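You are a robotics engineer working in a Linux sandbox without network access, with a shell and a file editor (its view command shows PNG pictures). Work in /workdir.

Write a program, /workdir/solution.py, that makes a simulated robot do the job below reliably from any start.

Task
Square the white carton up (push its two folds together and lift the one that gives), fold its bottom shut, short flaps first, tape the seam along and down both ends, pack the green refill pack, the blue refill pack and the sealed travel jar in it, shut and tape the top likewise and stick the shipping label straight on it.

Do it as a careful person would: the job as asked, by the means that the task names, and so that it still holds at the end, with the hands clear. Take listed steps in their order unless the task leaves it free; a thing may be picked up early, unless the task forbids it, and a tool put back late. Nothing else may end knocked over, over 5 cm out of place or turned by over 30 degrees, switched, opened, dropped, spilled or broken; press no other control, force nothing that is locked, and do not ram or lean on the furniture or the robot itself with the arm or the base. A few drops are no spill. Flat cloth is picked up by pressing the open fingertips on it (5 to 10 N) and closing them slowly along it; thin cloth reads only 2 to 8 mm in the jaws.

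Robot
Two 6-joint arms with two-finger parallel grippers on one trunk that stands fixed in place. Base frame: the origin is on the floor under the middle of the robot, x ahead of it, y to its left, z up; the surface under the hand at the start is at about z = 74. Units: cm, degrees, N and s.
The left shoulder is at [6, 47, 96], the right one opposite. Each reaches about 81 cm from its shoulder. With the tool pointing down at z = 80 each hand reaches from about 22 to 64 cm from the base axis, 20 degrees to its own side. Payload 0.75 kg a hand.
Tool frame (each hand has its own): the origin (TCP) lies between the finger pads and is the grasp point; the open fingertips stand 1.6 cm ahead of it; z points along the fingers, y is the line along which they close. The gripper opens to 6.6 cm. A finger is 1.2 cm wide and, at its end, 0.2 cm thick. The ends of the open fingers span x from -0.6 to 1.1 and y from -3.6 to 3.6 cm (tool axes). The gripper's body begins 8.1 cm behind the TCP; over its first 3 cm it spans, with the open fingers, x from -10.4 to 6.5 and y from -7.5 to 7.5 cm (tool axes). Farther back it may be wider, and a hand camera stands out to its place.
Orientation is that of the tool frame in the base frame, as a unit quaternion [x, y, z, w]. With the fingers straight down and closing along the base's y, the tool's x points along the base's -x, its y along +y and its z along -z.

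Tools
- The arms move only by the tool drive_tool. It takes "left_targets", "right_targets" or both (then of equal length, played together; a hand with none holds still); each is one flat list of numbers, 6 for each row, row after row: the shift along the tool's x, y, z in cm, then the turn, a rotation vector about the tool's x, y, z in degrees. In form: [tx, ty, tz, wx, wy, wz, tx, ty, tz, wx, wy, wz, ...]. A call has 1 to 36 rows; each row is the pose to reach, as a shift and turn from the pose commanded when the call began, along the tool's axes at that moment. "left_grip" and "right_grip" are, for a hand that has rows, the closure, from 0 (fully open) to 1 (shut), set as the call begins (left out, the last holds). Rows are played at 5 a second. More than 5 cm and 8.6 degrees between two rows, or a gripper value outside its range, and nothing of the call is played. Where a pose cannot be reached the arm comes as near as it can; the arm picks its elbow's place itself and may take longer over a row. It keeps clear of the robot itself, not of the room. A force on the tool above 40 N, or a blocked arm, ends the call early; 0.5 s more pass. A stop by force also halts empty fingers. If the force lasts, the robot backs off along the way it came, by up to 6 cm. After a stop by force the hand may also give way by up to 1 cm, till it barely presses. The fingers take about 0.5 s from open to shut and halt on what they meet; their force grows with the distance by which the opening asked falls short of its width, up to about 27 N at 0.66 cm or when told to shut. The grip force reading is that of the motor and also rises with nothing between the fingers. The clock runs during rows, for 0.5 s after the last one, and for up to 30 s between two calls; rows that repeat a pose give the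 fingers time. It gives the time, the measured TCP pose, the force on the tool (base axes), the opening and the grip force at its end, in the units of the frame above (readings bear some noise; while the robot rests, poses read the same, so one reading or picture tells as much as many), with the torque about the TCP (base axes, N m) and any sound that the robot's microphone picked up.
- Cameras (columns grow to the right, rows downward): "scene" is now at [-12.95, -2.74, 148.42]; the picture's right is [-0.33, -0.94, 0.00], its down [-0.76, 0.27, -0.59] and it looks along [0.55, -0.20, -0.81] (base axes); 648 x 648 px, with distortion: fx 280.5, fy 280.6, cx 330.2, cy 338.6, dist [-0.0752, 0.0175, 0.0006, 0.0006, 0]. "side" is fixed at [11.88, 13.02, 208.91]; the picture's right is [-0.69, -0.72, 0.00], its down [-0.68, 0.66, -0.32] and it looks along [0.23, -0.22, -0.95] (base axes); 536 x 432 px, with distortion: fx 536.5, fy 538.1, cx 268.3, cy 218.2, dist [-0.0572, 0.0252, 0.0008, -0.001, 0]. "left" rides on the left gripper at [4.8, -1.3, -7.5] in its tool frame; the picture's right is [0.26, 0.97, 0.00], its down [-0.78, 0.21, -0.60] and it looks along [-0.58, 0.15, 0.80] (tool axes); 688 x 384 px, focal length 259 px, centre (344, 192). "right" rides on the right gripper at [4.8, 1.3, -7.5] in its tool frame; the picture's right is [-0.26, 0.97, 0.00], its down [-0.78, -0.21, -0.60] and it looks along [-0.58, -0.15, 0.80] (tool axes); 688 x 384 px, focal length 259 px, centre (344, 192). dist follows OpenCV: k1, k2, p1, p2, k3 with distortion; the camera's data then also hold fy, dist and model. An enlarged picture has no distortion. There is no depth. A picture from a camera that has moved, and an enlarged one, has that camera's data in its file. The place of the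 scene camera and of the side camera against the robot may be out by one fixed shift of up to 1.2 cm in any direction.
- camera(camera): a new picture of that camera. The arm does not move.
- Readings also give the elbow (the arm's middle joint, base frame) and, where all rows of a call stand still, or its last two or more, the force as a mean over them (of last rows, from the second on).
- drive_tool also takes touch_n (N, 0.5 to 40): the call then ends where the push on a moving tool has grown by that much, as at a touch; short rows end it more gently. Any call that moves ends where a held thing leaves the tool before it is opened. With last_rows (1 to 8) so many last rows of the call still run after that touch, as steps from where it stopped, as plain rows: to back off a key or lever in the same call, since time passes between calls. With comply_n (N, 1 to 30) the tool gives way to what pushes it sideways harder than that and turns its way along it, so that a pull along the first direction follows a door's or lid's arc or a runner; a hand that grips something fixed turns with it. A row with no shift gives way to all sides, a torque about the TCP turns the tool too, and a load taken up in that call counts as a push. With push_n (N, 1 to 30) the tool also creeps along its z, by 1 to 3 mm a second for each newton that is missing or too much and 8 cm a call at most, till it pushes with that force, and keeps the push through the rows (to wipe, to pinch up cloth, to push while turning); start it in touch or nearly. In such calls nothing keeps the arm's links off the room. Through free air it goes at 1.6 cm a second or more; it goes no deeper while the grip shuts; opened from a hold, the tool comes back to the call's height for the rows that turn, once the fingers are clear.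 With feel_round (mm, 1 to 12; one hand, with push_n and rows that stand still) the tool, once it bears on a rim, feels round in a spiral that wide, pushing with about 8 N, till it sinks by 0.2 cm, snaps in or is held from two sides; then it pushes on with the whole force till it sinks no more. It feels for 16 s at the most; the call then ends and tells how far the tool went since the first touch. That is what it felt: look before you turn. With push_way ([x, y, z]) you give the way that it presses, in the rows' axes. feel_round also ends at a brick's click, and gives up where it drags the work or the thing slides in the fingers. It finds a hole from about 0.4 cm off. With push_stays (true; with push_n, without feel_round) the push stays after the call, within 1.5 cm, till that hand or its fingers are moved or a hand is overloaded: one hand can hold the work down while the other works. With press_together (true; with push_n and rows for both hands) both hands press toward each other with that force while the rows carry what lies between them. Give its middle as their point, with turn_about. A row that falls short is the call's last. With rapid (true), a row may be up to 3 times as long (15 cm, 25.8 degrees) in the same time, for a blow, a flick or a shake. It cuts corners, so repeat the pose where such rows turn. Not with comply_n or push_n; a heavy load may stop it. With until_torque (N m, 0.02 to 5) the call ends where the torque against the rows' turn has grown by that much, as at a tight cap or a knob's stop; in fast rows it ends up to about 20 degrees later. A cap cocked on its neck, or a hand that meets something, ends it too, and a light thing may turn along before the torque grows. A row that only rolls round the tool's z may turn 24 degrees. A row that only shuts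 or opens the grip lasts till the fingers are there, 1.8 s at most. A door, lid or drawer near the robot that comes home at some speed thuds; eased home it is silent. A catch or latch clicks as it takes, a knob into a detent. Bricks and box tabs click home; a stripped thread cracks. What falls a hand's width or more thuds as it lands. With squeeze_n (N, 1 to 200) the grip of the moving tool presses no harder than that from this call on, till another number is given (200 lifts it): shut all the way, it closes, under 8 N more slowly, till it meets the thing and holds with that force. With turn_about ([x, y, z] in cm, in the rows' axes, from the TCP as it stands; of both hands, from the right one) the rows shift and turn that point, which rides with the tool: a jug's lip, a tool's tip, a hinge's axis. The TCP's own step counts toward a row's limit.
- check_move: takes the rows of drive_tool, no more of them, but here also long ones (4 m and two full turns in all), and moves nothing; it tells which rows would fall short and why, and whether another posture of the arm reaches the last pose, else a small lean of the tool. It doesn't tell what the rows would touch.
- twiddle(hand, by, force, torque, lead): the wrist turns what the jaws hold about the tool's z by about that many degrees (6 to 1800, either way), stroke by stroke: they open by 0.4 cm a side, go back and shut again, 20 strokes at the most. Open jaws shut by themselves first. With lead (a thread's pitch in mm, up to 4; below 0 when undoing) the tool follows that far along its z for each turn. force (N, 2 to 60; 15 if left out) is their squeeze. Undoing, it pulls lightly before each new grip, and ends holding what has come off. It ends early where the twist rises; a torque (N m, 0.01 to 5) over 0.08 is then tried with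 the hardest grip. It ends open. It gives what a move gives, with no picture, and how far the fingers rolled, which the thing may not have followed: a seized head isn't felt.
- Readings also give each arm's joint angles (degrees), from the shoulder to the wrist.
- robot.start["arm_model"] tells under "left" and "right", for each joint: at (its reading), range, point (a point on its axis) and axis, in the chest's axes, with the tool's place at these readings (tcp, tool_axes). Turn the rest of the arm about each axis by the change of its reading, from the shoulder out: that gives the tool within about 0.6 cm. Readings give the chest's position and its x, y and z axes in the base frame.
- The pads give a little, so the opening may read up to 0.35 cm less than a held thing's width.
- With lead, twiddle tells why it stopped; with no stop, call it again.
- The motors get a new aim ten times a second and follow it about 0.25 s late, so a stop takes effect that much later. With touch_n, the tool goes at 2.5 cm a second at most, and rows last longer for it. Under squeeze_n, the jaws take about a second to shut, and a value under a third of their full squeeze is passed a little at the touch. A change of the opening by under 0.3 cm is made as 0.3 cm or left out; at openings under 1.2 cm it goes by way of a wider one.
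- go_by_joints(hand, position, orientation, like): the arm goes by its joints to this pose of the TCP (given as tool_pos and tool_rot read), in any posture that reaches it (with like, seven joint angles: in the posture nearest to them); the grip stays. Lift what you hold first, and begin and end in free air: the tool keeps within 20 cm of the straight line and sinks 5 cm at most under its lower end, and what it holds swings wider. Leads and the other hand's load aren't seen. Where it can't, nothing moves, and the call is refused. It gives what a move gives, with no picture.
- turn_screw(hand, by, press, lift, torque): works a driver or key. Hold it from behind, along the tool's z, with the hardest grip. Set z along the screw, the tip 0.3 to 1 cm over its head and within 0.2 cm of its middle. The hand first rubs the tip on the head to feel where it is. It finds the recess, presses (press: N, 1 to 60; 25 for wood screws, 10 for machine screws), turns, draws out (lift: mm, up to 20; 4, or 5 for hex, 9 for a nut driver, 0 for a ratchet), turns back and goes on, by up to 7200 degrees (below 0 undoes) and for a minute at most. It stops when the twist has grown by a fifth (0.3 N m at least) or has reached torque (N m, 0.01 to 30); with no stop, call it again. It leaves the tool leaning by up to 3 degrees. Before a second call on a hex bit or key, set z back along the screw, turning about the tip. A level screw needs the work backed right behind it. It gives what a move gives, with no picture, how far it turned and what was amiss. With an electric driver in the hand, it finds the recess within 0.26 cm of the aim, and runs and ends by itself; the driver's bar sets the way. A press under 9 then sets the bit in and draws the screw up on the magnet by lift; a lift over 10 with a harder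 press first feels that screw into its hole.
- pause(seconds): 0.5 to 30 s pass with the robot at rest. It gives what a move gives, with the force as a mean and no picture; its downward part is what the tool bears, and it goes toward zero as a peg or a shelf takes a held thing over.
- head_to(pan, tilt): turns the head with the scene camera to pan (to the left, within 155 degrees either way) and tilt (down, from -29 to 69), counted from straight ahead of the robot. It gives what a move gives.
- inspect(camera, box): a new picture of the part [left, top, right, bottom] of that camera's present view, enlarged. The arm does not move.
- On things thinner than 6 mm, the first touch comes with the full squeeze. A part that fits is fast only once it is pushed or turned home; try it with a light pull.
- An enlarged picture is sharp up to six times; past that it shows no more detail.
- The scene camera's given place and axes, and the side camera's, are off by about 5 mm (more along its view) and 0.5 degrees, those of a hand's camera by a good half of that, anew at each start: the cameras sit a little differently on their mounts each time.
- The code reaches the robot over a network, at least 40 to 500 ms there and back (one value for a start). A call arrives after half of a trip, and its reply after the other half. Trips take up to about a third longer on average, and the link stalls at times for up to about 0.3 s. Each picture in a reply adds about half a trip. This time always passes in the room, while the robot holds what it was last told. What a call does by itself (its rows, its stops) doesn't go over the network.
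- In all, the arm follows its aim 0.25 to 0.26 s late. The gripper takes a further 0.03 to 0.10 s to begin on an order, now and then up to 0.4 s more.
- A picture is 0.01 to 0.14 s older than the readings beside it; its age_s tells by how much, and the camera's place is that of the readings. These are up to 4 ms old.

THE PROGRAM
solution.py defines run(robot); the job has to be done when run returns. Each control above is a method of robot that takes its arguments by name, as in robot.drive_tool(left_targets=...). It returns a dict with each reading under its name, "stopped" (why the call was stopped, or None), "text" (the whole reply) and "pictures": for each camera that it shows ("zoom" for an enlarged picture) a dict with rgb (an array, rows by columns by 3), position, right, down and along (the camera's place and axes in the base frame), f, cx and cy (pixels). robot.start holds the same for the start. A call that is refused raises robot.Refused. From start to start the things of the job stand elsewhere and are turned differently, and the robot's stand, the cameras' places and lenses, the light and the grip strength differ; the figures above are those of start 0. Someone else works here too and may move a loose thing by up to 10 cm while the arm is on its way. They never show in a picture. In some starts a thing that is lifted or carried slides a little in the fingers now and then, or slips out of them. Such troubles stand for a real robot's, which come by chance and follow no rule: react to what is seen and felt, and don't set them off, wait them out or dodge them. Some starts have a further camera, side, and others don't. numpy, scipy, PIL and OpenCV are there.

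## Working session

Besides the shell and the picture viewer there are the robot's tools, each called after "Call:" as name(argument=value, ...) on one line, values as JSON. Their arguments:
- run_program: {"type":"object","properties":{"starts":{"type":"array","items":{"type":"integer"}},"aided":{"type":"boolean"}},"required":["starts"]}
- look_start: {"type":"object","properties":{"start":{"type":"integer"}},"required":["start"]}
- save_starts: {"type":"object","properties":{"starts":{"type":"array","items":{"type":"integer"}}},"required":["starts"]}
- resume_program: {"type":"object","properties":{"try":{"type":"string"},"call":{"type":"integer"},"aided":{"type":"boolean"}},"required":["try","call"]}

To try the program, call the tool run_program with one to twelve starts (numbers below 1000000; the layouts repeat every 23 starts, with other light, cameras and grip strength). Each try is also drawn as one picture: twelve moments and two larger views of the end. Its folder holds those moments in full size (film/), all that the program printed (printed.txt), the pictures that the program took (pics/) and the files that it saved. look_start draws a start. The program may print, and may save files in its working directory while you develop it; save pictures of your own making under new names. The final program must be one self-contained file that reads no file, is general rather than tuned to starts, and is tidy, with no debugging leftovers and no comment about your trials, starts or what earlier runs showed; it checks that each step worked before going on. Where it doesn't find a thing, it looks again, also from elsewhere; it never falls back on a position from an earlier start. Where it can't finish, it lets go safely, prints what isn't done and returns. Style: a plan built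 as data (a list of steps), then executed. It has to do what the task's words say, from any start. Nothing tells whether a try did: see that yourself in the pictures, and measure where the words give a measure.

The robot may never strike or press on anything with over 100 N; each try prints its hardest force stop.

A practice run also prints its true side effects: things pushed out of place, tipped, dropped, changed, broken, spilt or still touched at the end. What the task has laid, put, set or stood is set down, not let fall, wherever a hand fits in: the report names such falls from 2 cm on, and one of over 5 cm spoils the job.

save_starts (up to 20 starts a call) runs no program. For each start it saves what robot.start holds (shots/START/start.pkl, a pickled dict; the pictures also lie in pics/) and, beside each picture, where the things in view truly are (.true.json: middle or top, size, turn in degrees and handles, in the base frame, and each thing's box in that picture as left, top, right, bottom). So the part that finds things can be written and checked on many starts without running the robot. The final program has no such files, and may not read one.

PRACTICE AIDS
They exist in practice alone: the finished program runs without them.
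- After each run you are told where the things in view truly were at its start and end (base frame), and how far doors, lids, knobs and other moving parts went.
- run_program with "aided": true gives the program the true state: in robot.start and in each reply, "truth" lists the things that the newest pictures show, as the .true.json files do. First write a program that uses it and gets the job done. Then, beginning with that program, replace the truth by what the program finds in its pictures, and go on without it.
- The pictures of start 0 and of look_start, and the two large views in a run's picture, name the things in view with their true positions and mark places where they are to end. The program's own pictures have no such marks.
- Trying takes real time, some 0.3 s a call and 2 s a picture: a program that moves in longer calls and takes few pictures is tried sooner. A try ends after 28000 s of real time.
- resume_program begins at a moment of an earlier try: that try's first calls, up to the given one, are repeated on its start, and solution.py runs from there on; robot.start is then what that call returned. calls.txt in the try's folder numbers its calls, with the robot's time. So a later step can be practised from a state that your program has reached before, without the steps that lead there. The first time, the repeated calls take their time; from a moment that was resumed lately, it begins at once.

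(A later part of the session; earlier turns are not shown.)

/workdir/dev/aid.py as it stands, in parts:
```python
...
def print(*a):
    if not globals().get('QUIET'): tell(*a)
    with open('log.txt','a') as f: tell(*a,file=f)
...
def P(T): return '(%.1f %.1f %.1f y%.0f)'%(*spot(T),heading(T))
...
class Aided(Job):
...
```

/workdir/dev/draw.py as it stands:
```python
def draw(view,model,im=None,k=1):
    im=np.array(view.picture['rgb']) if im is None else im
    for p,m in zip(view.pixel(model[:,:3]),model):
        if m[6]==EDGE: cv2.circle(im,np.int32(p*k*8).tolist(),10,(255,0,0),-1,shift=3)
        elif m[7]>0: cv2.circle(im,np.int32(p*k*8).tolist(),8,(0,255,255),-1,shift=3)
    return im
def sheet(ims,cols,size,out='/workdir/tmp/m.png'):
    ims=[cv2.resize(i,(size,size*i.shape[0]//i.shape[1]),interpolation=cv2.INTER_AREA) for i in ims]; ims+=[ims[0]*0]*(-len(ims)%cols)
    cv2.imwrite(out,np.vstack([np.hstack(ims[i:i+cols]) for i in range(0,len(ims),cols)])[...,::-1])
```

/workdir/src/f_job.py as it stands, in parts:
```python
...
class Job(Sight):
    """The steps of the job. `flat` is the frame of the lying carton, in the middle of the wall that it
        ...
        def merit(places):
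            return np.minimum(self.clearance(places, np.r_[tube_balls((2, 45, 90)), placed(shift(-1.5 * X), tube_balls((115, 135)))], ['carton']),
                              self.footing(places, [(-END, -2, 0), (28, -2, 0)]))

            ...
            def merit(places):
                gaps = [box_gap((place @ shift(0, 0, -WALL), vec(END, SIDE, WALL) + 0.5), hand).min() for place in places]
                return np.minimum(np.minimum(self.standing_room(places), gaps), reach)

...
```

View /workdir/tmp/m.png

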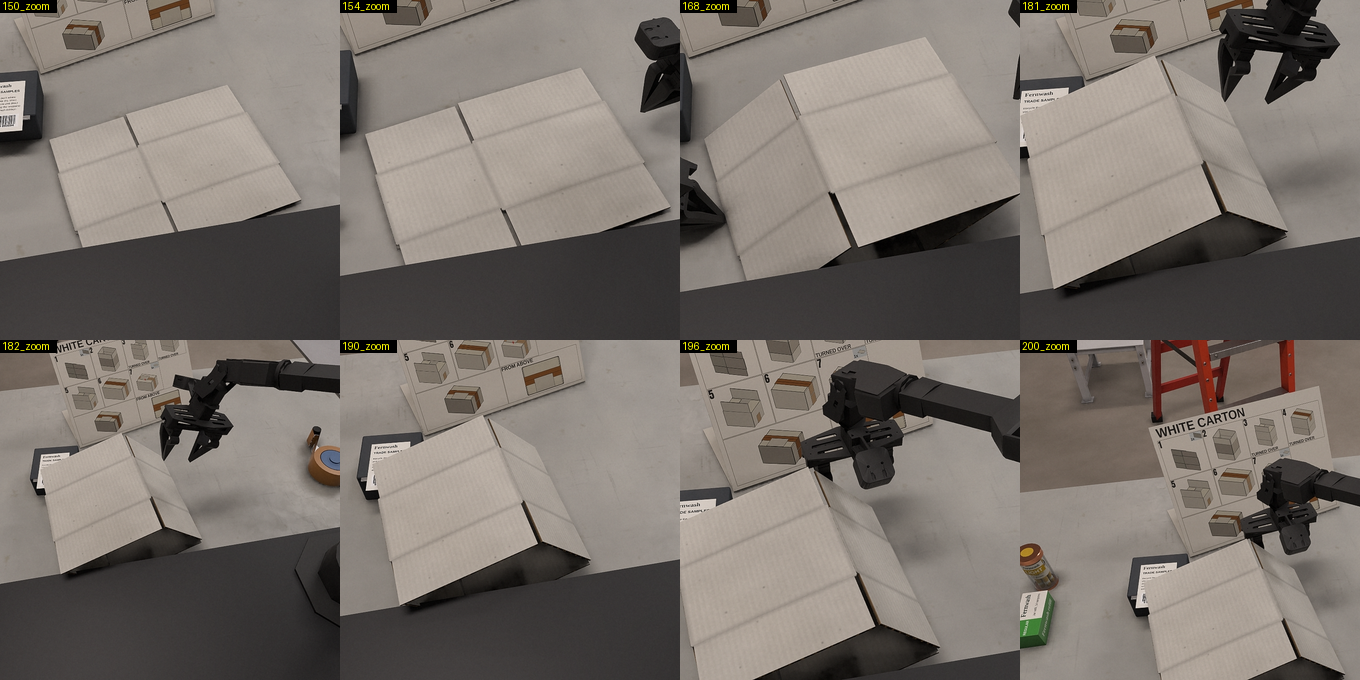

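View /workdir/tmp/m2.png

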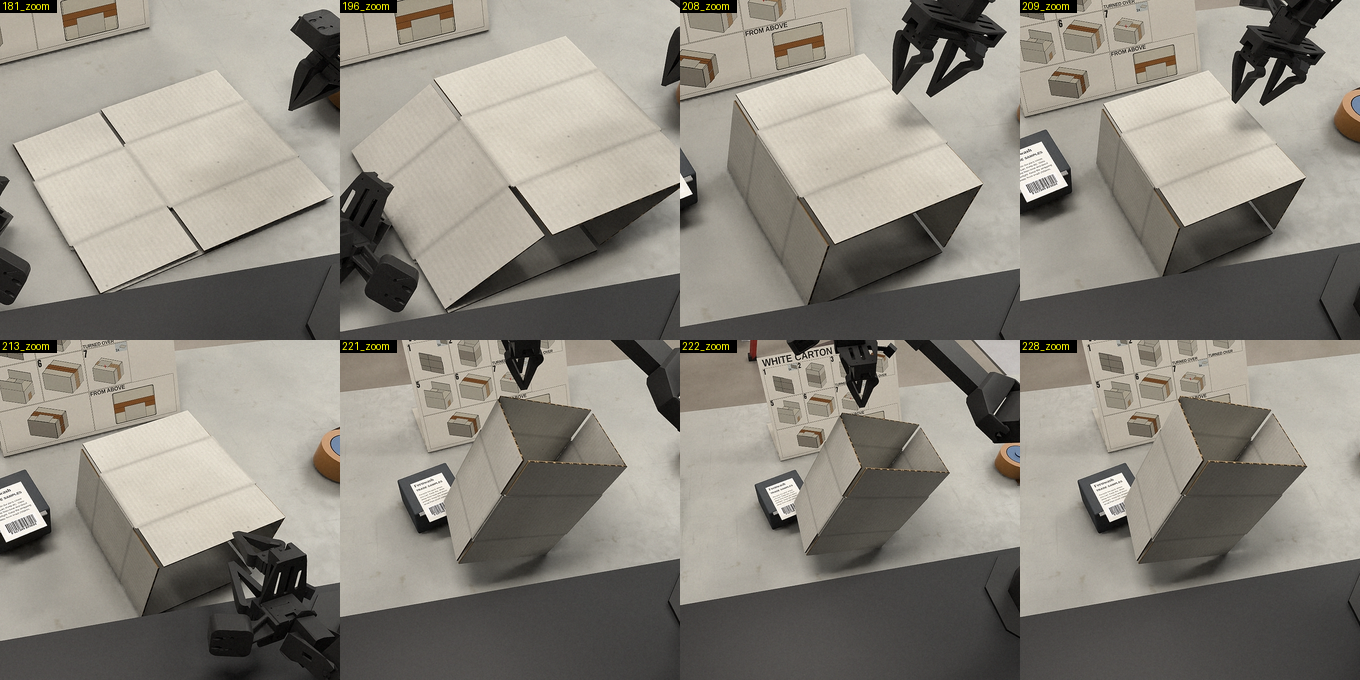

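```bash
cd /workdir; cat dv.sh; cat dev/s1.py; sed -n 1,200p dev/aid.py | cut -c1-200; cat tmp/t2.py | cut -c1-200
```

```text
#!/bin/bash
# dv.sh steps.py [run mark]
cat src/[a-f]*.py dev/aid.py "$1" > solution.py; python3 -m py_compile solution.py || exit
[ -n "$2" ] && ./res.sh $2 $3
exit 0
LOUD=()
QUIET=1
import pickle,base64,time,json,io,zlib
from PIL import Image
np.set_printoptions(precision=1,suppress=True,linewidth=170)
tell=print
def print(*a):
    if not globals().get('QUIET'): tell(*a)
    with open('log.txt','a') as f: tell(*a,file=f)
class Count:
    def __init__(s,r,n=0): s._r=r; s.n=n; s.start=r.start; s.Refused=r.Refused; s.T={}; s.time=r.start['time']; s.note(r.start)
    def note(s,r):
        s.time=r.get('time',s.time); s.fresh=r.get('truth') or []; s.seen=s.time if s.fresh and r.get('pictures') else None
        for t in s.fresh: s.T[t['name'].replace('white carton ','')]=dict(t,time=s.time)
    def __getattr__(s,k):
        f=getattr(s._r,k)
        def g(**kw):
            s.n+=1; r=f(**kw); s.note(r)
            ex=[l for l in r.get('text','').split('\n') if 'heard' in l or 'reach' in l]
            if (r.get('stopped') and 'as was asked' not in r['stopped']) or ex: print('   [%d %s]'%(s.n,k),(r.get('stopped') or '').replace('the force on the tool passed its limit','F').replace('stopp
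            if 0: print('   push',[(h[0],r[h+'_contact_force']) for h in('left','right') if h+'_targets' in kw],[l[:200] for l in r['text'].split('\n') if 'push' in l])
            return r
        return g
def P(T): return '(%.1f %.1f %.1f y%.0f)'%(*spot(T),heading(T))
def rep(j,tag,*arms):
    for a in arms or j.driver.arms: print('  ',tag,a.name[0],'tip',carry(a.pose,TIP),'err',spot(a.pose)-spot(a.aim),'F',a.force,'w',a.gap,'ease %.1f'%a.ease(a.pose))
def truth(j):
    r=j.driver.robot; T={}; j.packs={}
    for c in('scene','side')[:1 if globals().get('QUIET') else 2]:
        try:
            if not globals().get('QUIET') or r.seen!=r.time: r.camera(camera=c)
        except Exception: continue
        for t in r.fresh:
            T[t['name'].replace('white carton ','')]=t
            if t['name']=='refill pack': j.packs[tuple(t['centre'])]=t
    return T
def snap(j,name,point=None,half=22):
    if point is None: point=spot(j.top) if hasattr(j,'top') else carry(j.flat,(6,0,5))
    v=j.eye.look(point,half); j.k=getattr(j,'k',0)+1; n='v%03d_%s'%(j.k,name); Image.fromarray(np.asarray(v.picture['rgb'])).save(n+'.png')
    meta=dict(pic={k:x for k,x in v.picture.items() if k!='rgb'},fix=j.eye.fix,truth=j.driver.robot.fresh,arms=[(a.name,a.pose,a.gap,a.load) for a in j.driver.arms],state={k:x for k,x in j.__dict__.it
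    pickle.dump(meta,open(n+'.pkl','wb')); return v
def angles(T): return ' '.join('%s=%d'%(''.join(x[0] for x in n.split()),t['now']) for n,t in sorted(T.items()) if 'now' in t)
def tube(T):
    """centre, u along front wall, v toward top flaps, shear"""
    g=lambda n:np.array(T[n]['centre']) if n in T else None
    w=[n for n in('left wall','right wall','back wall') if n in T]
    th=T[w[0]]['now'] if w[0]!='back wall' else 180-T[w[0]]['now']; v=-unit(T[w[0]]['axis'])
    n=[n for n in T if n.endswith('flap') and n.startswith(('front','back'))][0]
    u=unit(T[n]['axis'])*(1 if n.startswith('front')==('top' in n) else -1); e=u*cos(th)+np.cross(u,v)*sin(th)
    M=[c+d for c,d in((g('white carton'),e*7.5+np.cross(u,v)*.175),(g('back wall'),-e*7.5-np.cross(u,v)*.175)) if c is not None]
    if not M: M=[c+d for c,d in((g('left wall'),u*END),(g('right wall'),-u*END)) if c is not None]
    return np.mean(M,0),u,v,th
def true_gun(j,T):
    t=T['blue tape gun']; H=np.array(t['handles'][0]); d=unit(np.array(t['centre'])-H)
    y0=j.right.pose[:3,1] if len(j.right.load) or t['tilt']>3 else np.cross(Z,d); y0=unit(y0-d*(d@y0)); best=None
    for y1 in(y0,-y0):
      for ph in np.arange(-15,15.1,0.25):
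        y=spin(d,ph)[:3,:3]@y1; a=d*cos(10.5)-y*sin(10.5); bb=y*cos(10.5)+d*sin(10.5); n=np.cross(a,bb)
        e=wrap(atan(a[1],a[0])-t['yaw'])**2*(a[0]**2+a[1]**2)+(np.degrees(np.arccos(np.clip(n[2],-1,1)))-t['tilt'])**2+0.003*ph*ph+(50 if bb[1]<0 else 0)
        if best is None or e<best[0]: best=(e,a,bb,n)
    e,a,bb,n=best; return frame(H+a*23.15-bb*3.8,n,bb)
def tcar(j):
    T=truth(j)
    try:
        M,u,v,th=tube(T); return M,u,v,th,T
    except Exception: return None,None,None,None,T
LOG=[]
_play=Driver.play
def play(d,paths,*a,**k):
    r=_play(d,paths,*a,**k)
    for arm in paths:
        if not arm.adrift: LOG.append((arm.name,arm.sent,arm.read,arm.force,np.array(d.reply[arm.name+'_ft_torque']),len(arm.load)))
    if getattr(d,'loud',0): print('     [%d]'%d.robot.n,*['%s tip %s err %s F %s w %.1f'%(a.name[0],carry(inverse(d.ref())@a.pose,TIP),(spot(a.pose)-spot(a.aim))@d.ref()[:3,:3],a.force@d.ref()[:3,:3],
    return r
Driver.play=play
def loud(j,on=1): j.driver.loud=on; Driver.ref=lambda d:j.top if hasattr(j,'top') else j.flat
class Aided(Job):
    def see_item_from(j,arm,name):
        old=j.goods[name]; r=Job.see_item_from(j,arm,name); print('   v%d hand'%j.keep('hand'),name,P(old),'->',P(j.goods[name]),'q %.2f'%j.quality); return r
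    def features(j,*a,**k):
        f=Job.features(j,*a,**k); j.lastview=f.view; j.lastf=f; return f
    def keep(j,name,T=None):
        v=j.lastview; j.k=getattr(j,'k',0)+1; n='v%03d_%s'%(j.k,name); Image.fromarray(np.asarray(v.picture['rgb'])).save(n+'.png')
        meta=dict(pic={k:x for k,x in v.picture.items() if k!='rgb'},fix=j.eye.fix,truth=T,arms=[(a.name,a.pose,a.gap,a.load) for a in j.driver.arms],state={k:x for k,x in j.__dict__.items() if isinst
        pickle.dump(meta,open(n+'.pkl','wb')); return j.k
    def see_all(j):
        Job.see_all(j); print('edge %.1f %.1f'%(j.edge,j.side_edge),'gun',P(j.gun),'label',P(j.label),[P(g) for g in j.goods.values()])
    def see_item(j,name,*a):
        old=j.goods[name]; m=Job.see_item(j,name,*a)
        if m and not a: print('   moved',name,P(old),P(j.goods[name]))
        return m
    def see_lying(j,*a,**kw):
        try: return Job.see_lying(j,*a,**kw)
        finally:
            M,u,v,th,T=tcar(j); k=j.keep('lying',T); s=''
            if M is not None: C=M-u*7.5*cos(th); s='true (%.1f %.1f y%.0f) z %.1f sh %.0f'%(C[0],C[1],atan(u[1],u[0]),M[2],th)
            print('   v%d lying'%k,P(j.flat),'sh %.0f q %.2f'%(j.shear,j.quality),s)
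    def see_standing(j,*a,**kw):
        try: return Job.see_standing(j,*a,**kw)
        finally:
            M,u,v,th,T=tcar(j); k=j.keep('top',T); s=''
            if M is not None:
                up=v*np.sign(v[2]); u=u*np.sign(u@j.top[:3,0]); O=M+up*WALL; e='bottom' if v[2]<0 else 'top'
                s='true (%.1f %.1f y%.0f) z %.1f tilt %.0f sh %.0f '%(O[0],O[1],atan(u[1],u[0]),O[2],np.degrees(np.arccos(min(1,up[2]))),th)+angles({n:t for n,t in T.items() if e in n})
            print('   v%d top'%k,P(j.top),'sh %.0f'%j.shear,j.flaps.round(),'q %.2f'%j.quality,s)
def gunrep(j,T,G=None):
    if 'blue tape gun' not in T: return None,'gun unseen'
    G=true_gun(j,T); h=inverse(G)@j.right.pose; g=inverse(j.top)@G
    return G,'grip %s pitch %.0f off %.1f %.1f | roller %s lean %.0f tilt %.1f yaw %.1f'%(spot(h),atan(h[2,2],h[0,2]),np.degrees(np.arcsin(h[0,1])),np.degrees(np.arcsin(h[2,1])),spot(g),atan(-g[0,0],-
def shot(j,name,half=22):
    T=truth(j); G,s=gunrep(j,T); j.lastview=j.eye.look(carry(G,(-4,0,0)) if G is not None else spot(j.top),half); j.truegun=G if G is not None else np.eye(4); print('   v%d'%j.keep(name,T),name,s+boxr
Aided.shot=shot
def _sgf(j,arm):
    old=j.gun; r=Job.see_gun_from(j,arm); k=j.keep('hand'); T=truth(j); print('   v%d hand gun'%k,P(old),'->',P(j.gun),'q %.2f'%j.quality,'true',P(true_gun(j,T)) if 'blue tape gun' in T else ''); retu
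Aided.see_gun_from=_sgf
def _shg(j,*a):
    try: Job.see_held_gun(j,*a)
    finally:
        T=truth(j); G,s=gunrep(j,T); j.truegun=G if G is not None else np.eye(4); g=j.right.pose@j.hold; h=inverse(j.hold)
        print('   v%d held'%j.keep('held',T),'q %.2f'%j.quality,'err',(spot(g)-spot(j.truegun))@j.top[:3,:3],s)
Aided.see_held_gun=_shg
def boxrep(j,T):
    try: M,u,v,th=tube(T)
    except Exception: return ''
    up=v*np.sign(v[2]); u=u*np.sign(u@j.top[:3,0]); O=carry(inverse(j.top),M+up*WALL); e='bottom' if v[2]<0 else 'top'
    return ' || box %s y%.0f t%.0f '%(O,wrap(atan(u[1],u[0])-heading(j.top)),np.degrees(np.arccos(min(1,up[2]))))+angles({n:t for n,t in T.items() if e in n and n[0] in 'fb'})
def say(j,k):
    T=truth(j); print(np.round(k,1) if not isinstance(k,str) else k,'fk',spot(inverse(j.top)@j.right.pose@j.hold),gunrep(j,T)[1][5:].replace(' tilt',' t').replace(' yaw',' y')+boxrep(j,T),j.driver.rep
Aided.say=say
def items(j,T=None):
    T=truth(j); out=[]
    for t in list(j.packs.values())+[T[n] for n in T if 'jar' in n]:
        c=carry(inverse(j.top),t['centre'])
        if abs(c[0])<16 and abs(c[1])<12: out.append('%s y%.0f t%.0f'%(c,wrap(t['yaw']-heading(j.top),180),t.get('tilt',0)))
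    return ' | '.join(sorted(set(out)))+boxrep(j,T)
def _lo(j,place):
    n=j.driver.robot.n; g=Job.lower(j,place); print('   lowered in',j.driver.robot.n-n,'calls, off',spot(j.left.pose-g)@j.top[:3,:3],'aside',spot(inverse(j.top)@g-place),'F',j.left.force); return g
Aided.lower=_lo
def _sp(j,name,place):
    r=Job.see_packed(j,name,place); print('   v%d'%j.keep('peek'),name,'q %.2f'%j.quality,r is not None and P(r),'inside',j.see_inside(name),'true',items(j)); return r
Aided.see_packed=_sp
def _st(j,*a):
    try: return Job.see_taped(j,*a)
    finally:
        T=truth(j); f=j.lastf; print('   v%d taped'%j.keep('taped',T),P(j.top),'q %.2f'%f.quality(posed(j.top,TAPED_MODEL)),j.tape_end(f,j.top,SEAM_TAPE)[0],boxrep(j,T))
Aided.see_taped=_st
def _ss(j):
    r=Job.see_seam(j); T=truth(j); print('   v%d seam'%j.keep('seam',T),P(j.top),'q %.2f laid %.1f'%(j.quality,r),boxrep(j,T)); return r
Aided.see_seam=_ss
def _sw(j,arm):
    r=Job.see_wall_tape(j,arm); print('   v%d wall'%j.keep('wall'),arm.name,r); return r
Aided.see_wall_tape=_sw
def _sc(j,a):
    r=Job.see_carried(j,a); M,u,v,th,T=tcar(j); print('   v%d carried'%j.keep('carried',T),'q %.2f'%j.quality,spot(inverse(a)@r),turn_of(inverse(a)@r),'true',None if M is None else (carry(inverse(a),M
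Aided.see_carried=_sc
def labrep(j,T):
    t=T.get('shipping label')
    if not t: return 'label unseen'
    try:
        M,u,v,th=tube(T); up=v*np.sign(v[2]); u=u*np.sign(u@j.top[:3,0]); top=frame(M+up*WALL,up,np.cross(up,u))
    except Exception: top=j.top
    return 'true %s yaw %.1f tilt %s z %s'%(carry(inverse(top),t['centre']),wrap(t['yaw']+90-heading(top),180),t['tilt'],t['foot_top_z'])
def _shl(j,l):
    r=Job.see_held_label(j,l); T=truth(j); print('   v%d held label'%j.keep('label',T),'q %.2f'%j.quality,P(inverse(l)@r),labrep(j,T)); return r
Aided.see_held_label=_shl
def say_label(j,s):
    T=truth(j); print('   v%d stuck'%j.keep('stuck',T),P(inverse(j.top)@s),'q %.2f'%j.lastf.quality(posed(s,STUCK_LABEL_MODEL)),labrep(j,T))
def _pl(j):
    pass
def _fi(j,name,*a):
    r=Job.find(j,name,*a)
    if name=='label on the carton': say_label(j,r)
    return r
Aided.find=_fi
def note_(j,tag):
    M,u,v,th,T=tcar(j); print('    ',tag,M,th,*[(a.name[0],carry(inverse(j.flat)@a.pose,TIP),a.force) for a in j.driver.arms])
Aided.note_=note_
def mark(j,i):
    r=j.driver.robot; keep=j.calibration.sightings,j.eye.whole; j.driver.robot=j.eye.robot=None; j.calibration.sightings=[]
    w=j.eye.whole=View(dict(j.eye.whole.picture,rgb=np.zeros((648,648,3),np.uint8)),j.eye.fix); reply=j.driver.reply; j.driver.reply={k:x for k,x in reply.items() if k not in('pictures','truth')}
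    own=lambda o:{k:x for k,x in o.__dict__.items() if k not in('driver','eye','calibration','left','right','arms','whole','robot','sightings','touches','troubles') and not isinstance(x,(View,Arm,Feat
    st=dict(n=r.n,i=i,job=own(j),driver=own(j.driver),left=own(j.left),right=own(j.right),eye=own(j.eye),pic={k:x for k,x in w.picture.items() if k!='rgb'})
    pickle.dump(st,open('mark_%s.pkl'%i,'wb')); j.driver.robot=j.eye.robot=r; j.calibration.sightings,j.eye.whole=keep; j.driver.reply=reply
def begin(robot,cls):
    if 'RESUME' not in globals(): return cls(Count(robot)),0
    st=pickle.loads(base64.b64decode(RESUME)); r=Count(robot,st['n']); j=cls.__new__(cls); j.__dict__.update(st['job'])
    d=j.driver=Driver.__new__(Driver); d.__dict__.update(st['driver']); d.robot=r; d.left,d.right=d.arms=j.left,j.right=Arm('left'),Arm('right'); j.left.__dict__.update(st['left']); j.right.__dict__.u
    e=j.eye=Eye.__new__(Eye); e.__dict__.update(st['eye']); e.robot=r; e.whole=View(dict(st['pic'],rgb=np.zeros((648,648,3),np.uint8)),e.fix); j.calibration=Calibration(d,e)
    d.blocks={n:b if isinstance(b,list) else [b] for n,b in d.blocks.items()}
    if 'gun' in d.blocks: j.set_gun(j.gun)
    j.troubles=Trouble,robot.Refused,ValueError; j.__dict__.setdefault('gun_home',j.gun); j.__dict__.setdefault('stands',hasattr(j,'top'))
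    if 'sag' not in st['left']: j.left.sag=j.right.sag=vec(0,.55,.35,0,0,0)
    return j,st['i']
def run_plan(j,i0):
    import traceback
    plan=[]; n=0; skip=[i0]
    def wrapped(i,name):
        def act(j,*args):
            if i<skip[0]: return
            skip[0]=0; t0=time.process_time(); loud(j,name in globals().get('LOUD',()))
            try: getattr(j,name)(*args)
            except Exception as e:
exec(open('/workdir/dev/dry.py').read())
def why(j,arm,ways,skip=()):
    ways=np.array(ways); d=j.driver
    for w in ways.reshape(-1,*ways.shape[-3:]):
        b=arm.balls(w,OPEN); g={n:box_gap(x,b).min() for n,x in [*[('body%d'%k,(x[0],x[1]+1.5)) for k,x in enumerate(BODY)],*[(n+'.'*k,x) for n,xs in d.blocks.items() if n not in skip for k,x in enume
        print('  ease',arm.ease(w),'q5',arm.joints(w)[:,4].round(),'q6',arm.joints(w)[:,5].round(),'r',norm(arm.wrist(w)).round(),n,'%.1f'%g[n])
def tell(j):
    arm,goal,gap,up=j.driver.last; d=j.driver; o=d.other(arm)
    for n,p in(('from',arm.aim),('to',goal)):
        b=arm.balls(p,gap); g={n:box_gap(x,b).min() for n,x in [*[('body%d'%k,(x[0],x[1]+1.5)) for k,x in enumerate(BODY)],*[(n+'.'*k,x) for n,xs in d.blocks.items() for k,x in enumerate(xs)]]}; g['ta
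        print('  ',arm.name,n,spot(p),'z',p[:3,2],'q',arm.joints(p).round(),'ease %.1f'%arm.ease(p),{k:round(v,1) for k,v in g.items() if v<3})
```

View /workdir/runs/163_start1262/film/10_415s.png

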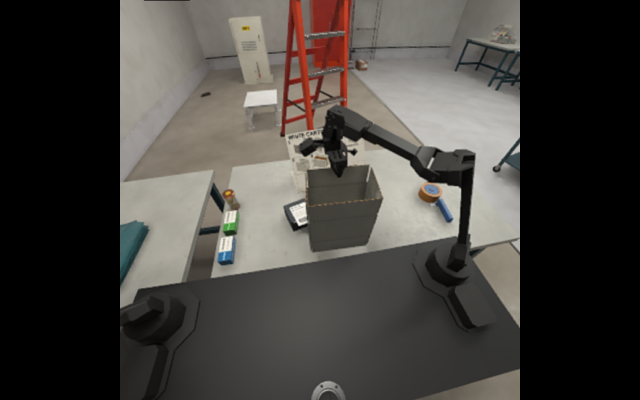

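```bash
cd /workdir; tail -32 dev/aid.py | cut -c1-260; cat dev/dry.py | cut -c1-220 | head -70; cat > dev/s5.py <<'E'
LOUD=()
QUIET=1
UPTO=5
_stn=Job.station
def stn(j,places,merit,*a,**k):
    r=_stn(j,places,merit,*a,**k); print('   station',sys._getframe(1).f_code.co_name,P(r),'margin %.1f own %.1f'%(j.margin,merit(r[None])[0])); return r
Aided.station=stn
import sys
E
./dv.sh dev/s5.py
```

```text
    plan=[]; n=0; skip=[i0]
    def wrapped(i,name):
        def act(j,*args):
            if i<skip[0]: return
            skip[0]=0; t0=time.process_time(); loud(j,name in globals().get('LOUD',()))
            try: getattr(j,name)(*args)
            except Exception as e:
                m=('TROUBLE',i+1,name,args,repr(e)[:150],[(f.name,f.lineno) for f in traceback.extract_tb(e.__traceback__)[1:]][-3:],'call',j.driver.robot.n); print(*m)
                if globals().get('QUIET'): tell(*m)
                rep(j,'at'); snap(j,'trouble',point=None if hasattr(j,'flat') else vec(40,0,74),half=35); raise
            mark(j,i+1); print('#%d %s done: call %d t=%.0f cpu %.0f margin %.1f rss %d'%(i+1,name,j.driver.robot.n,j.driver.robot.time,time.process_time()-t0,getattr(j,'margin',0),__import__('resource').getrusage(0).ru_maxrss//1024))
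        return act
    for title,actions in PLAN:
        new=[(wrapped(n+k,a[0].__name__),*a[1:]) for k,a in enumerate(actions) if n+k<globals().get('UPTO',99)]; n+=len(actions)
        if new: plan.append((title,new))
    execute(j,plan); tell('end',j.driver.robot.n,open('log.txt').read().split('\n')[-2][:100])
def _wd(j,arm):
    try: Job.withdraw(j,arm); print('   withdrawn',arm.name)
    except Exception as e:
        import traceback; print('   WITHDRAW',arm.name,repr(e)[:100],[(f.name,f.lineno) for f in traceback.extract_tb(e.__traceback__)[1:]][-3:]); raise
Aided.withdraw=_wd
def run(robot):
    j,i0=begin(robot,Aided); loud(j,0)
    if 'STEPS' not in globals(): return run_plan(j,globals().get('FROM',i0))
    for i,(name,*args) in list(enumerate(STEPS))[i0:]:
        t0=time.process_time(); loud(j,name in globals().get('LOUD',()))
        try: (getattr(j,name) if hasattr(j,name) else lambda *a:globals()[name](j,*a))(*args)
        except Exception as e:
            import traceback; m=('TROUBLE',i,name,args,repr(e),[(f.name,f.lineno) for f in traceback.extract_tb(e.__traceback__)[1:]][-4:],'call',j.driver.robot.n); print(*m)
            if globals().get('QUIET'): tell(*m)
            rep(j,'at'); snap(j,'trouble',point=None if hasattr(j,'flat') else vec(40,0,74),half=35); return
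        mark(j,i+1); print('#%d %s done: call %d t=%.0f cpu %.0f margin %.1f rss %d'%(i+1,name,j.driver.robot.n,j.driver.robot.time,time.process_time()-t0,getattr(j,'margin',0),__import__('resource').getrusage(0).ru_maxrss//1024))
import glob,pickle,sys,time,traceback
src=''.join(open(f).read() for f in sorted(glob.glob('/workdir/src/[a-f]*.py'))); exec(compile(src,'/workdir/tmp/all.py','exec')); open('/workdir/tmp/all.py','w').write(src)
exec(open('/workdir/dev/draw.py').read())
np.set_printoptions(precision=1,suppress=True,linewidth=170)
def P(T): return '(%.1f %.1f %.1f y%.0f)'%(*spot(T),heading(T))
class Stub:
    def __init__(s,poses):
        s.p=dict(poses); s.w={'left':6.6,'right':6.6}; s.t=0; s.hold={'left':0,'right':0}; s.start=s.reply(); s.n=0
    def reply(s):
        r=dict(stopped=None,text='heard: rip',time=s.t)
        for h,p in s.p.items():
            r[h+'_tool_pos']=spot(p); r[h+'_tool_rot']=Rotation.from_matrix(p[:3,:3]).as_quat(); r[h+'_width']=s.w[h]; r[h+'_contact_force']=[0,0,0]; r[h+'_joint angles']=[0]*7
        return r
    def drive_tool(s,**k):
        s.n+=1
        for h in s.p:
            if h+'_targets' in k:
                rows=np.reshape(k[h+'_targets'],(-1,6)); T=[np.eye(4)]+[screw(r[:3],r[3:]) for r in rows]
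                assert len(rows)<=36
                assert max(strides(a,b,5,8.6) for a,b in zip(T,T[1:]))<=1,'row too long'
                s.p[h]=s.p[h]@T[-1]; n=len(rows)
            if h+'_grip' in k: s.w[h]=max(6.6*(1-k[h+'_grip']),s.hold[h])
        s.t+=n*.2+.7; return s.reply()
    def go_by_joints(s,**k): return s.reply()
    def pause(s,**k): return s.reply()
def load(run,mark,cls):
    st=pickle.load(open(glob.glob('/workdir/runs/%s*/mark_%s.pkl'%(run,mark))[0],'rb')); j=cls.__new__(cls); j.__dict__.update(st['job'])
    d=j.driver=Driver.__new__(Driver); d.__dict__.update(st['driver']); d.left,d.right=d.arms=j.left,j.right=Arm('left'),Arm('right'); j.left.__dict__.update(st['left']); j.right.__dict__.update(st['right'])
    d.blocks={n:b if isinstance(b,list) else [b] for n,b in d.blocks.items()}
    if 'gun' in d.blocks: j.set_gun(j.gun)
    d.robot=Stub({a.name:a.sent for a in d.arms}); d.note(d.robot.start)
    e=j.eye=Eye.__new__(Eye); e.__dict__.update(st['eye']); e.whole=View(dict(st['pic'],rgb=np.zeros((648,648,3),np.uint8)),e.fix)
    return j
class Dry(Job):
    def see_item(j,*a): return False
    def see_item_from(j,*a): return True
    def see_gun(j,*a): j.set_gun(j.gun)
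    def see_gun_from(j,*a): return True
    def release_gun(j,p): j.driver.robot.hold['right']=0; Job.release_gun(j,p)
    def shot(j,*a): pass
    def say(j,*a): pass
    def see_packed(j,name,end): return level(7*end,1.5,-9,90)
    def see_held_gun(j,*a): pass
    def grip_gun(j):
        j.driver.robot.hold['right']=2.2; Job.grip_gun(j)
    def see_lying(j,spread=None,give=0):
        j.set_lying(j.flat,j.shear); return False
    def see_standing(j,*a,**k): j.quality=1; j.set_standing(j.top); return False
    def see_taped(j,*a,**k): j.flaps=np.full(4,90.); j.set_standing(j.top); return False
    def see_label(j): return False
    def see_carried(j,a): j.quality=1; return a
    def see_seam(j): return spot(inverse(j.top)@j.right.pose@j.hold)[0]+(9 if not len(j.right.load) else 0) if len(j.right.load) else 12
    def see_wall_tape(j,a): return 5
    def see_held_label(j,l): j.quality=1; return l
    def features(j,*a,**k): return None
    def locate(j,f,m,p,s): return p,0
    def find(j,n,m,p,*a): return p
    def say_label(j,*a): pass
    def note_(j,*a): pass
    def open_folds(j,h):
        Job.open_folds(j,h); j.shear=max(j.shear,25); j.set_lying(j.flat,j.shear)
    def see_roller(j):
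        r=Job.see_roller(j); return r
    def take(j,arm,name,grasp):
        j.driver.robot.hold[arm.name]=2*GOODS[name][1]-.15
        try: return Job.take(j,arm,name,grasp)
        finally: j.driver.robot.hold[arm.name]=0
    def stand_up(j):
        j.driver.robot.hold['right']=.3; Job.stand_up(j); j.driver.robot.hold['right']=0
sys.path.insert(0,'/workdir/dev'); import lay
```

Call:
run_program(starts=[1260,1262], aided=true)

```text
start 1260: the program ran to its end; ended at 363 s after 162 calls; force stops 0; side effects: none; picture: runs/164_start1260/film.png
truly, at the start (base frame, cm): white carton middle [32.3, -8.5, 74.2], turned -80.0 degrees; refill pack middle [31.3, 12.2, 76.0], turned -168.0 degrees; white carton inside top [27.0, -9.5, 81.8], turned -80.0 degrees; refill pack middle [24.9, 40.0, 76.0], turned 179.0 degrees; sealed travel jar middle [31.0, 32.4, 79.1], turned -84.0 degrees; shipping label middle [47.2, 11.5, 81.5], turned -94.0 degrees; white carton left wall middle [31.7, -5.0, 74.8], turned to 2.0 degrees (shut 90.0, open 0.0); white carton left top flap middle [41.0, -3.3, 74.8], turned to 0.0 degrees (shut 90.0, open 0.0); white carton front top flap middle [42.1, -6.7, 74.2], turned to 0.0 degrees (shut 90.0, open 0.0); white carton left bottom flap middle [22.4, -6.7, 74.8], turned to 0.0 degrees (shut 90.0, open 0.0); white carton front bottom flap middle [22.6, -10.3, 74.2], turned to 0.0 degrees (shut 90.0, open 0.0); label feeder middle [49.8, 11.3, 77.7], turned -94.0 degrees; white carton back wall middle [35.0, -23.2, 75.1], turned to 178.0 degrees (shut 90.0, open 0.0); white carton back top flap middle [44.7, -21.5, 75.1], turned to 0.0 degrees (shut 90.0, open 0.0); white carton back bottom flap middle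 [25.3, -25.0, 75.1], turned to 0.0 degrees (shut 90.0, open 0.0)
truly, at the end (base frame, cm): white carton middle [22.7, -7.3, 87.6], turned -91.0 degrees; refill pack middle [47.5, 38.2, 76.0], turned 0.0 degrees; white carton inside top [30.4, -7.4, 93.1], turned -91.0 degrees; refill pack middle [24.9, 40.0, 76.0], turned 179.0 degrees; sealed travel jar middle [59.1, 38.4, 79.1], turned -83.0 degrees; shipping label middle [47.4, 11.5, 81.5], turned -94.0 degrees; white carton back bottom flap middle [38.2, -10.0, 97.5], turned to -5.4 degrees (shut 90.0, open 0.0); white carton right bottom flap middle [30.1, -19.8, 97.1], turned to -0.0 degrees (shut 90.0, open 0.0); white carton left bottom flap middle [30.5, 2.6, 97.1], turned to -0.9 degrees (shut 90.0, open 0.0); white carton back wall middle [37.8, -10.0, 87.6], turned to 99.7 degrees (shut 90.0, open 0.0); white carton front bottom flap middle [22.6, -7.3, 97.5], turned to -2.5 degrees (shut 90.0, open 0.0); white carton right wall middle [30.1, -19.8, 87.6], turned to 80.3 degrees (shut 90.0, open 0.0); white carton left wall middle [30.4, 2.6, 87.6], turned to 80.3 degrees (shut 90.0, open 0.0); white carton back top flap middle [37.9, -10.0, 77.8], turned to -0.2 degrees (shut 90.0, open 0.0); white carton right top flap middle [30.1, -19.8, 78.2], turned to -0.0 degrees (shut 90.0, open 0.0); white carton left top flap middle [30.3, 2.0, 78.2], turned to 8.0 degrees (shut 90.0, open 0.0)
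truly, parts that move: white carton left wall turns from 90 (shut) to 0 (open) degrees: 2 at the start, 2 to 135 on the way, 80.3 at the end; white carton left top flap turns from 90 (shut) to 0 (open) degrees: 0 at the start, 0 to 21.3 on the way, 8 at the end; white carton front top flap turns from 90 (shut) to 0 (open) degrees: 0 at the start, 0 to 0.1 on the way, 0.1 at the end; white carton left bottom flap turns from 90 (shut) to 0 (open) degrees: 0 at the start, -0.9 to 10 on the way, -0.9 at the end; white carton front bottom flap turns from 90 (shut) to 0 (open) degrees: 0 at the start, -2.5 to 0.9 on the way, -2.5 at the end; white carton back wall turns from 90 (shut) to 0 (open) degrees: 178 at the start, 45 to 178 on the way, 99.7 at the end; white carton back top flap turns from 90 (shut) to 0 (open) degrees: 0 at the start, -14.6 to 0 on the way, -0.2 at the end; white carton back bottom flap turns from 90 (shut) to 0 (open) degrees: 0 at the start, -8 to 0.7 on the way, -5.4 at the end
end 162 The carton is packed, taped and labelled.

start 1262: the program ran to its end; ended at 619 s after 249 calls; force stops 1, the hardest at 40 N; side effects: order box is still touched; order box front bottom is still touched; picture: runs/164_start1262/film.png
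truly, at the start (base frame, cm): white carton middle [34.3, -27.7, 74.2], turned -76.0 degrees; refill pack middle [25.2, 10.7, 76.0], turned -135.0 degrees; white carton inside top [29.0, -29.0, 81.8], turned -76.0 degrees; refill pack middle [27.7, -3.8, 76.0], turned -168.0 degrees; sealed travel jar middle [37.9, 23.2, 79.1], turned -118.0 degrees; shipping label middle [42.4, -0.1, 81.5], turned -73.0 degrees; white carton back top flap middle [47.5, -39.9, 75.1], turned to 0.0 degrees (shut 90.0, open 0.0); white carton back wall middle [37.9, -42.3, 75.1], turned to 178.0 degrees (shut 90.0, open 0.0); white carton front top flap middle [43.9, -25.3, 74.2], turned to 0.0 degrees (shut 90.0, open 0.0); white carton left top flap middle [42.7, -22.0, 74.8], turned to 0.0 degrees (shut 90.0, open 0.0); white carton back bottom flap middle [28.3, -44.6, 75.1], turned to 0.0 degrees (shut 90.0, open 0.0); white carton left wall middle [33.5, -24.3, 74.8], turned to 2.0 degrees (shut 90.0, open 0.0); label feeder middle [44.9, 0.6, 77.7], turned -73.0 degrees; white carton front bottom flap middle [24.7, -30.1, 74.2], turned to 0.0 degrees (shut 90.0, open 0.0); white carton left bottom flap middle [24.3, -26.6, 74.8], turned to 0.0 degrees (shut 90.0, open 0.0); blue tape gun middle [44.3, -61.6, 76.9], turned -10.0 degrees
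truly, at the end (base frame, cm): white carton middle [23.3, -22.2, 80.9], turned -66.0 degrees; refill pack middle [47.3, 33.6, 76.0], turned 0.0 degrees; white carton inside top [22.0, -24.6, 89.9], turned -66.0 degrees; refill pack middle [32.7, 33.7, 76.0], turned 1.0 degrees; sealed travel jar middle [59.2, 33.7, 79.1], turned -119.0 degrees; shipping label middle [42.4, -0.1, 81.5], turned -73.0 degrees; white carton right bottom flap middle [23.8, -38.2, 88.7], turned to 0.5 degrees (shut 90.0, open 0.0); blue tape gun middle [44.0, -68.8, 76.9], turned -9.0 degrees; white carton back bottom flap middle [22.8, -30.1, 97.3], turned to -0.8 degrees (shut 90.0, open 0.0); white carton right wall middle [31.6, -34.1, 85.3], turned to 74.4 degrees (shut 90.0, open 0.0)
truly, parts that move: white carton back top flap turns from 90 (shut) to 0 (open) degrees: 0 at the start, -1.9 to 1.5 on the way, 0.9 at the end; white carton back wall turns from 90 (shut) to 0 (open) degrees: 178 at the start, 45 to 178 on the way, 105.6 at the end; white carton front top flap turns from 90 (shut) to 0 (open) degrees: 0 at the start, 0 to 1.6 on the way, 1.5 at the end; white carton left top flap turns from 90 (shut) to 0 (open) degrees: 0 at the start, 0 to 5 on the way, 1 at the end; white carton back bottom flap turns from 90 (shut) to 0 (open) degrees: 0 at the start, -6.3 to 0 on the way, -0.8 at the end; white carton left wall turns from 90 (shut) to 0 (open) degrees: 2 at the start, 2 to 135 on the way, 74.4 at the end; white carton front bottom flap turns from 90 (shut) to 0 (open) degrees: 0 at the start, 0 to 1.5 on the way, 1.2 at the end; white carton left bottom flap turns from 90 (shut) to 0 (open) degrees: 0 at the start, 0 to 0 on the way, 0 at the end
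TROUBLE 5 stand_up () Trouble('the carton is not to be seen') [('stand_up', 1710), ('see_standing', 2565), ('see_standing', 1160)] call 185
TROUBLE 5 stand_up () Trouble('the carton is not to be seen') [('stand_up', 1710), ('see_standing', 2565), ('see_standing', 1160)] call 207
TROUBLE 5 stand_up () Trouble('the carton is not to be seen') [('stand_up', 1710), ('see_standing', 2565), ('see_standing', 1160)] call 228
TROUBLE 5 stand_up () Trouble('the carton has moved') [('stand_up', 1700)] call 241
end 249 Not done: stand it with its bottom up
```

```bash
cd /workdir; cut -c1-190 runs/164_start1260/log.txt | grep -v hand | tail -24; echo; cut -c1-190 runs/164_start1262/log.txt | grep -v hand | sed -n 1,48p
```

```text
   v1 lying (33.1 -8.5 74.0 y-80) sh 2 q 0.49 
edge 22.6 54.4 gun (51.9 -42.2 76.9 y24) label (47.7 11.3 81.5 y-4) ['(31.9 12.0 76.0 y-168)', '(25.5 39.7 76.0 y178)', '(31.7 32.1 79.1 y0)']
   v2 lying (32.8 -8.5 74.0 y-80) sh 2 q 0.48 
edge 22.4 54.6 gun (51.5 -42.0 76.9 y25) label (47.6 11.3 81.5 y-5) ['(31.8 12.1 76.0 y-168)', '(25.5 39.9 76.0 y178)', '(31.7 32.1 79.1 y0)']
#1 survey done: call 77 t=140 cpu 36 margin 0.0 rss 363
#2 clear_goods done: call 108 t=216 cpu 5 margin 0.0 rss 363
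   station squaring_place (32.4 -21.0 74.0 y-80) margin -1.3 own -1.3
   station squaring_place (32.8 -8.5 74.0 y-80) margin -0.5 own -0.5
   station squaring_place (32.8 -8.5 74.0 y-80) margin -0.5 own -0.5
   station squaring_place (38.4 -18.0 74.0 y-80) margin 0.6 own 1.0
#3 clear_gun done: call 121 t=241 cpu 6 margin 0.6 rss 363
   v8 lying (32.7 -8.5 74.0 y-80) sh 2 q 0.50 
   station squaring_place (32.7 -8.5 74.0 y-80) margin 0.1 own -0.4
   v9 lying (32.8 -8.5 74.0 y-80) sh 2 q 0.50 true (32.3 -8.6 y-80) z 74.7 sh 2
   v10 lying (33.4 -9.0 74.0 y-80) sh 34 q 0.58 true (32.8 -9.2 y-80) z 78.8 sh 36
   v11 lying (36.0 -9.5 74.0 y-81) sh 132 q 0.28 true (32.7 -6.9 y-81) z 82.8 sh 115
#4 square_up done: call 149 t=315 cpu 12 margin 0.1 rss 363
   v12 lying (36.1 -9.4 74.0 y-80) sh 130 q 0.29 true (32.9 -6.9 y-81) z 82.7 sh 115
   station standing_place (30.9 -13.0 93.7 y-90) margin 1.2 own 1.8
   v13 lying (36.8 -9.1 74.0 y-83) sh 130 q 0.28 true (32.8 -7.2 y-81) z 82.5 sh 116
   v14 top (30.7 -8.7 93.7 y-92) sh 81 [-1.  8. -1. -6.] q 0.56 true (30.2 -8.6 y-91) z 93.6 tilt 0 sh 80 bbf=-5 fbf=-2 lbf=0 rbf=0
#5 stand_up done: call 162 t=363 cpu 19 margin 1.2 rss 363
The carton is packed, taped and labelled.

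   v1 lying (35.2 -27.7 74.0 y-76) sh 2 q 0.48 
edge 22.6 39.8 gun (58.3 -69.1 76.9 y-9) label (42.8 -0.0 81.5 y17) ['(25.4 10.7 76.0 y-135)', '(28.0 -3.8 76.0 y-167)', '(38.1 23.3 79.1 y0)']
   v2 lying (35.0 -27.7 74.0 y-76) sh 2 q 0.49 
edge 22.6 39.8 gun (58.2 -69.0 76.9 y-9) label (42.7 -0.0 81.5 y17) ['(25.4 10.7 76.0 y-135)', '(27.9 -3.7 76.0 y-167)', '(38.0 23.2 79.1 y0)']
#1 survey done: call 79 t=160 cpu 33 margin 0.0 rss 363
#2 clear_goods done: call 125 t=274 cpu 5 margin 0.0 rss 363
   station squaring_place (35.6 -25.0 74.0 y-76) margin -1.3 own -0.0
   station squaring_place (38.6 -25.0 74.0 y-76) margin 0.0 own 0.1
   station squaring_place (38.6 -28.0 74.0 y-76) margin 0.1 own 0.2
#3 clear_gun done: call 138 t=298 cpu 5 margin 0.1 rss 363
   v10 lying (35.1 -27.7 74.0 y-76) sh 2 q 0.49 true (34.3 -27.7 y-76) z 74.6 sh 2
   station squaring_place (38.6 -25.0 74.0 y-76) margin -0.0 own 0.1
   v11 lying (35.0 -27.7 74.0 y-76) sh 2 q 0.50 true (34.3 -27.7 y-76) z 74.7 sh 2
   v12 lying (38.0 -25.9 74.0 y-76) sh 2 q 0.65 true (37.4 -25.9 y-76) z 74.7 sh 2
   station squaring_place (38.0 -25.9 74.0 y-76) margin -0.1 own 0.1
   v13 lying (38.0 -26.0 74.0 y-76) sh 2 q 0.61 true (37.4 -25.9 y-76) z 74.7 sh 2
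   v14 lying (38.2 -27.4 74.0 y-76) sh 38 q 0.72 true (37.9 -27.3 y-76) z 78.8 sh 36
   v15 lying (37.8 -26.0 74.0 y-76) sh 86 q 0.64 true (37.4 -26.0 y-76) z 81.8 sh 86
#4 square_up done: call 173 t=397 cpu 9 margin -0.1 rss 363
   v16 lying (37.8 -26.0 74.0 y-76) sh 86 q 0.64 true (37.4 -26.0 y-76) z 81.8 sh 86
   station standing_place (29.6 -13.0 93.7 y-90) margin 0.8 own 0.8
   v17 lying (37.8 -26.0 74.0 y-76) sh 86 q 0.60 true (37.4 -26.0 y-76) z 81.8 sh 86
   v18 top (29.6 -13.0 93.7 y-90) sh 85 [0. 0. 0. 0.] q 0.20 true (22.7 -27.2 y-60) z 89.3 tilt 71 sh 77 bbf=-1 lbf=0 rbf=0
TROUBLE 5 stand_up () Trouble('the carton is not to be seen') [('stand_up', 1710), ('see_standing', 2565), ('see_standing', 1160)] call 185
   at l tip [ 21.6  52.  106.6] err [-0.1  0.   0.2] F [ 1.4  1.3 -0.1] w 0.0 ease 6.9
   at r tip [ 39.8 -16.4 110.8] err [ 0.  -0.1  0.5] F [-13.5 -13.  -10.8] w 4.46 ease -0.6
Could not stand it with its bottom up: the carton is not to be seen.
   withdrawn right
   withdrawn left
   v20 top (29.6 -13.0 93.7 y-90) sh 85 [0. 0. 0. 0.] q 0.14 true (22.8 -27.2 y-60) z 89.3 tilt 71 sh 77 bbf=-1 rbf=0
   v21 lying (42.5 -39.1 74.0 y-40) sh 127 q 0.30 true (26.7 -22.5 y-60) z 87.3 sh 77
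   station standing_place (29.6 -13.0 93.7 y-90) margin 0.8 own 0.8
   v22 lying (42.5 -39.1 74.0 y-42) sh 127 q 0.32 true (26.6 -22.5 y-60) z 87.3 sh 77
   v23 top (29.6 -13.0 93.7 y-90) sh 85 [0. 0. 0. 0.] q 0.17 true (22.6 -27.0 y-61) z 89.3 tilt 70 sh 76 bbf=0 lbf=0
TROUBLE 5 stand_up () Trouble('the carton is not to be seen') [('stand_up', 1710), ('see_standing', 2565), ('see_standing', 1160)] call 207
   at l tip [ 21.6  52.  106.6] err [-0.1  0.   0.2] F [-0.5  0.6  0.3] w 3.0 ease 6.9
   at r tip [ 37.8 -10.3 102.8] err [ 0.1  0.1 -1.2] F [ 1.3  0.2 -5.4] w 4.48 ease 7.9
Could not stand it with its bottom up: the carton is not to be seen.
   withdrawn right
   withdrawn left
   v25 top (29.6 -13.0 93.7 y-90) sh 85 [0. 0. 0. 0.] q 0.16 true (22.6 -27.1 y-61) z 89.3 tilt 71 sh 76 bbf=0 rbf=0
   v26 lying (42.1 -39.3 74.0 y-43) sh 127 q 0.29 true (26.5 -22.4 y-61) z 87.3 sh 76
   station standing_place (29.6 -13.0 93.7 y-90) margin 0.8 own 0.8
   v27 lying (42.4 -39.0 74.0 y-41) sh 127 q 0.31 true (26.6 -22.4 y-61) z 87.2 sh 76
   v28 top (29.6 -13.0 93.7 y-90) sh 85 [0. 0. 0. 0.] q 0.14 true (22.1 -26.7 y-66) z 89.5 tilt 68 sh 74 bbf=0 fbf=1 lbf=0
TROUBLE 5 stand_up () Trouble('the carton is not to be seen') [('stand_up', 1710), ('see_standing', 2565), ('see_standing', 1160)] call 228
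   at l tip [ 21.6  52.  106.5] err [-0.1  0.   0.1] F [0.  0.4 0.7] w 3.0 ease 6.9
   at r tip [ 37.9 -11.4 102.2] err [ 0.2  0.2 -1.1] F [ 0.7  2.1 -5.6] w 4.55 ease 12.7
```

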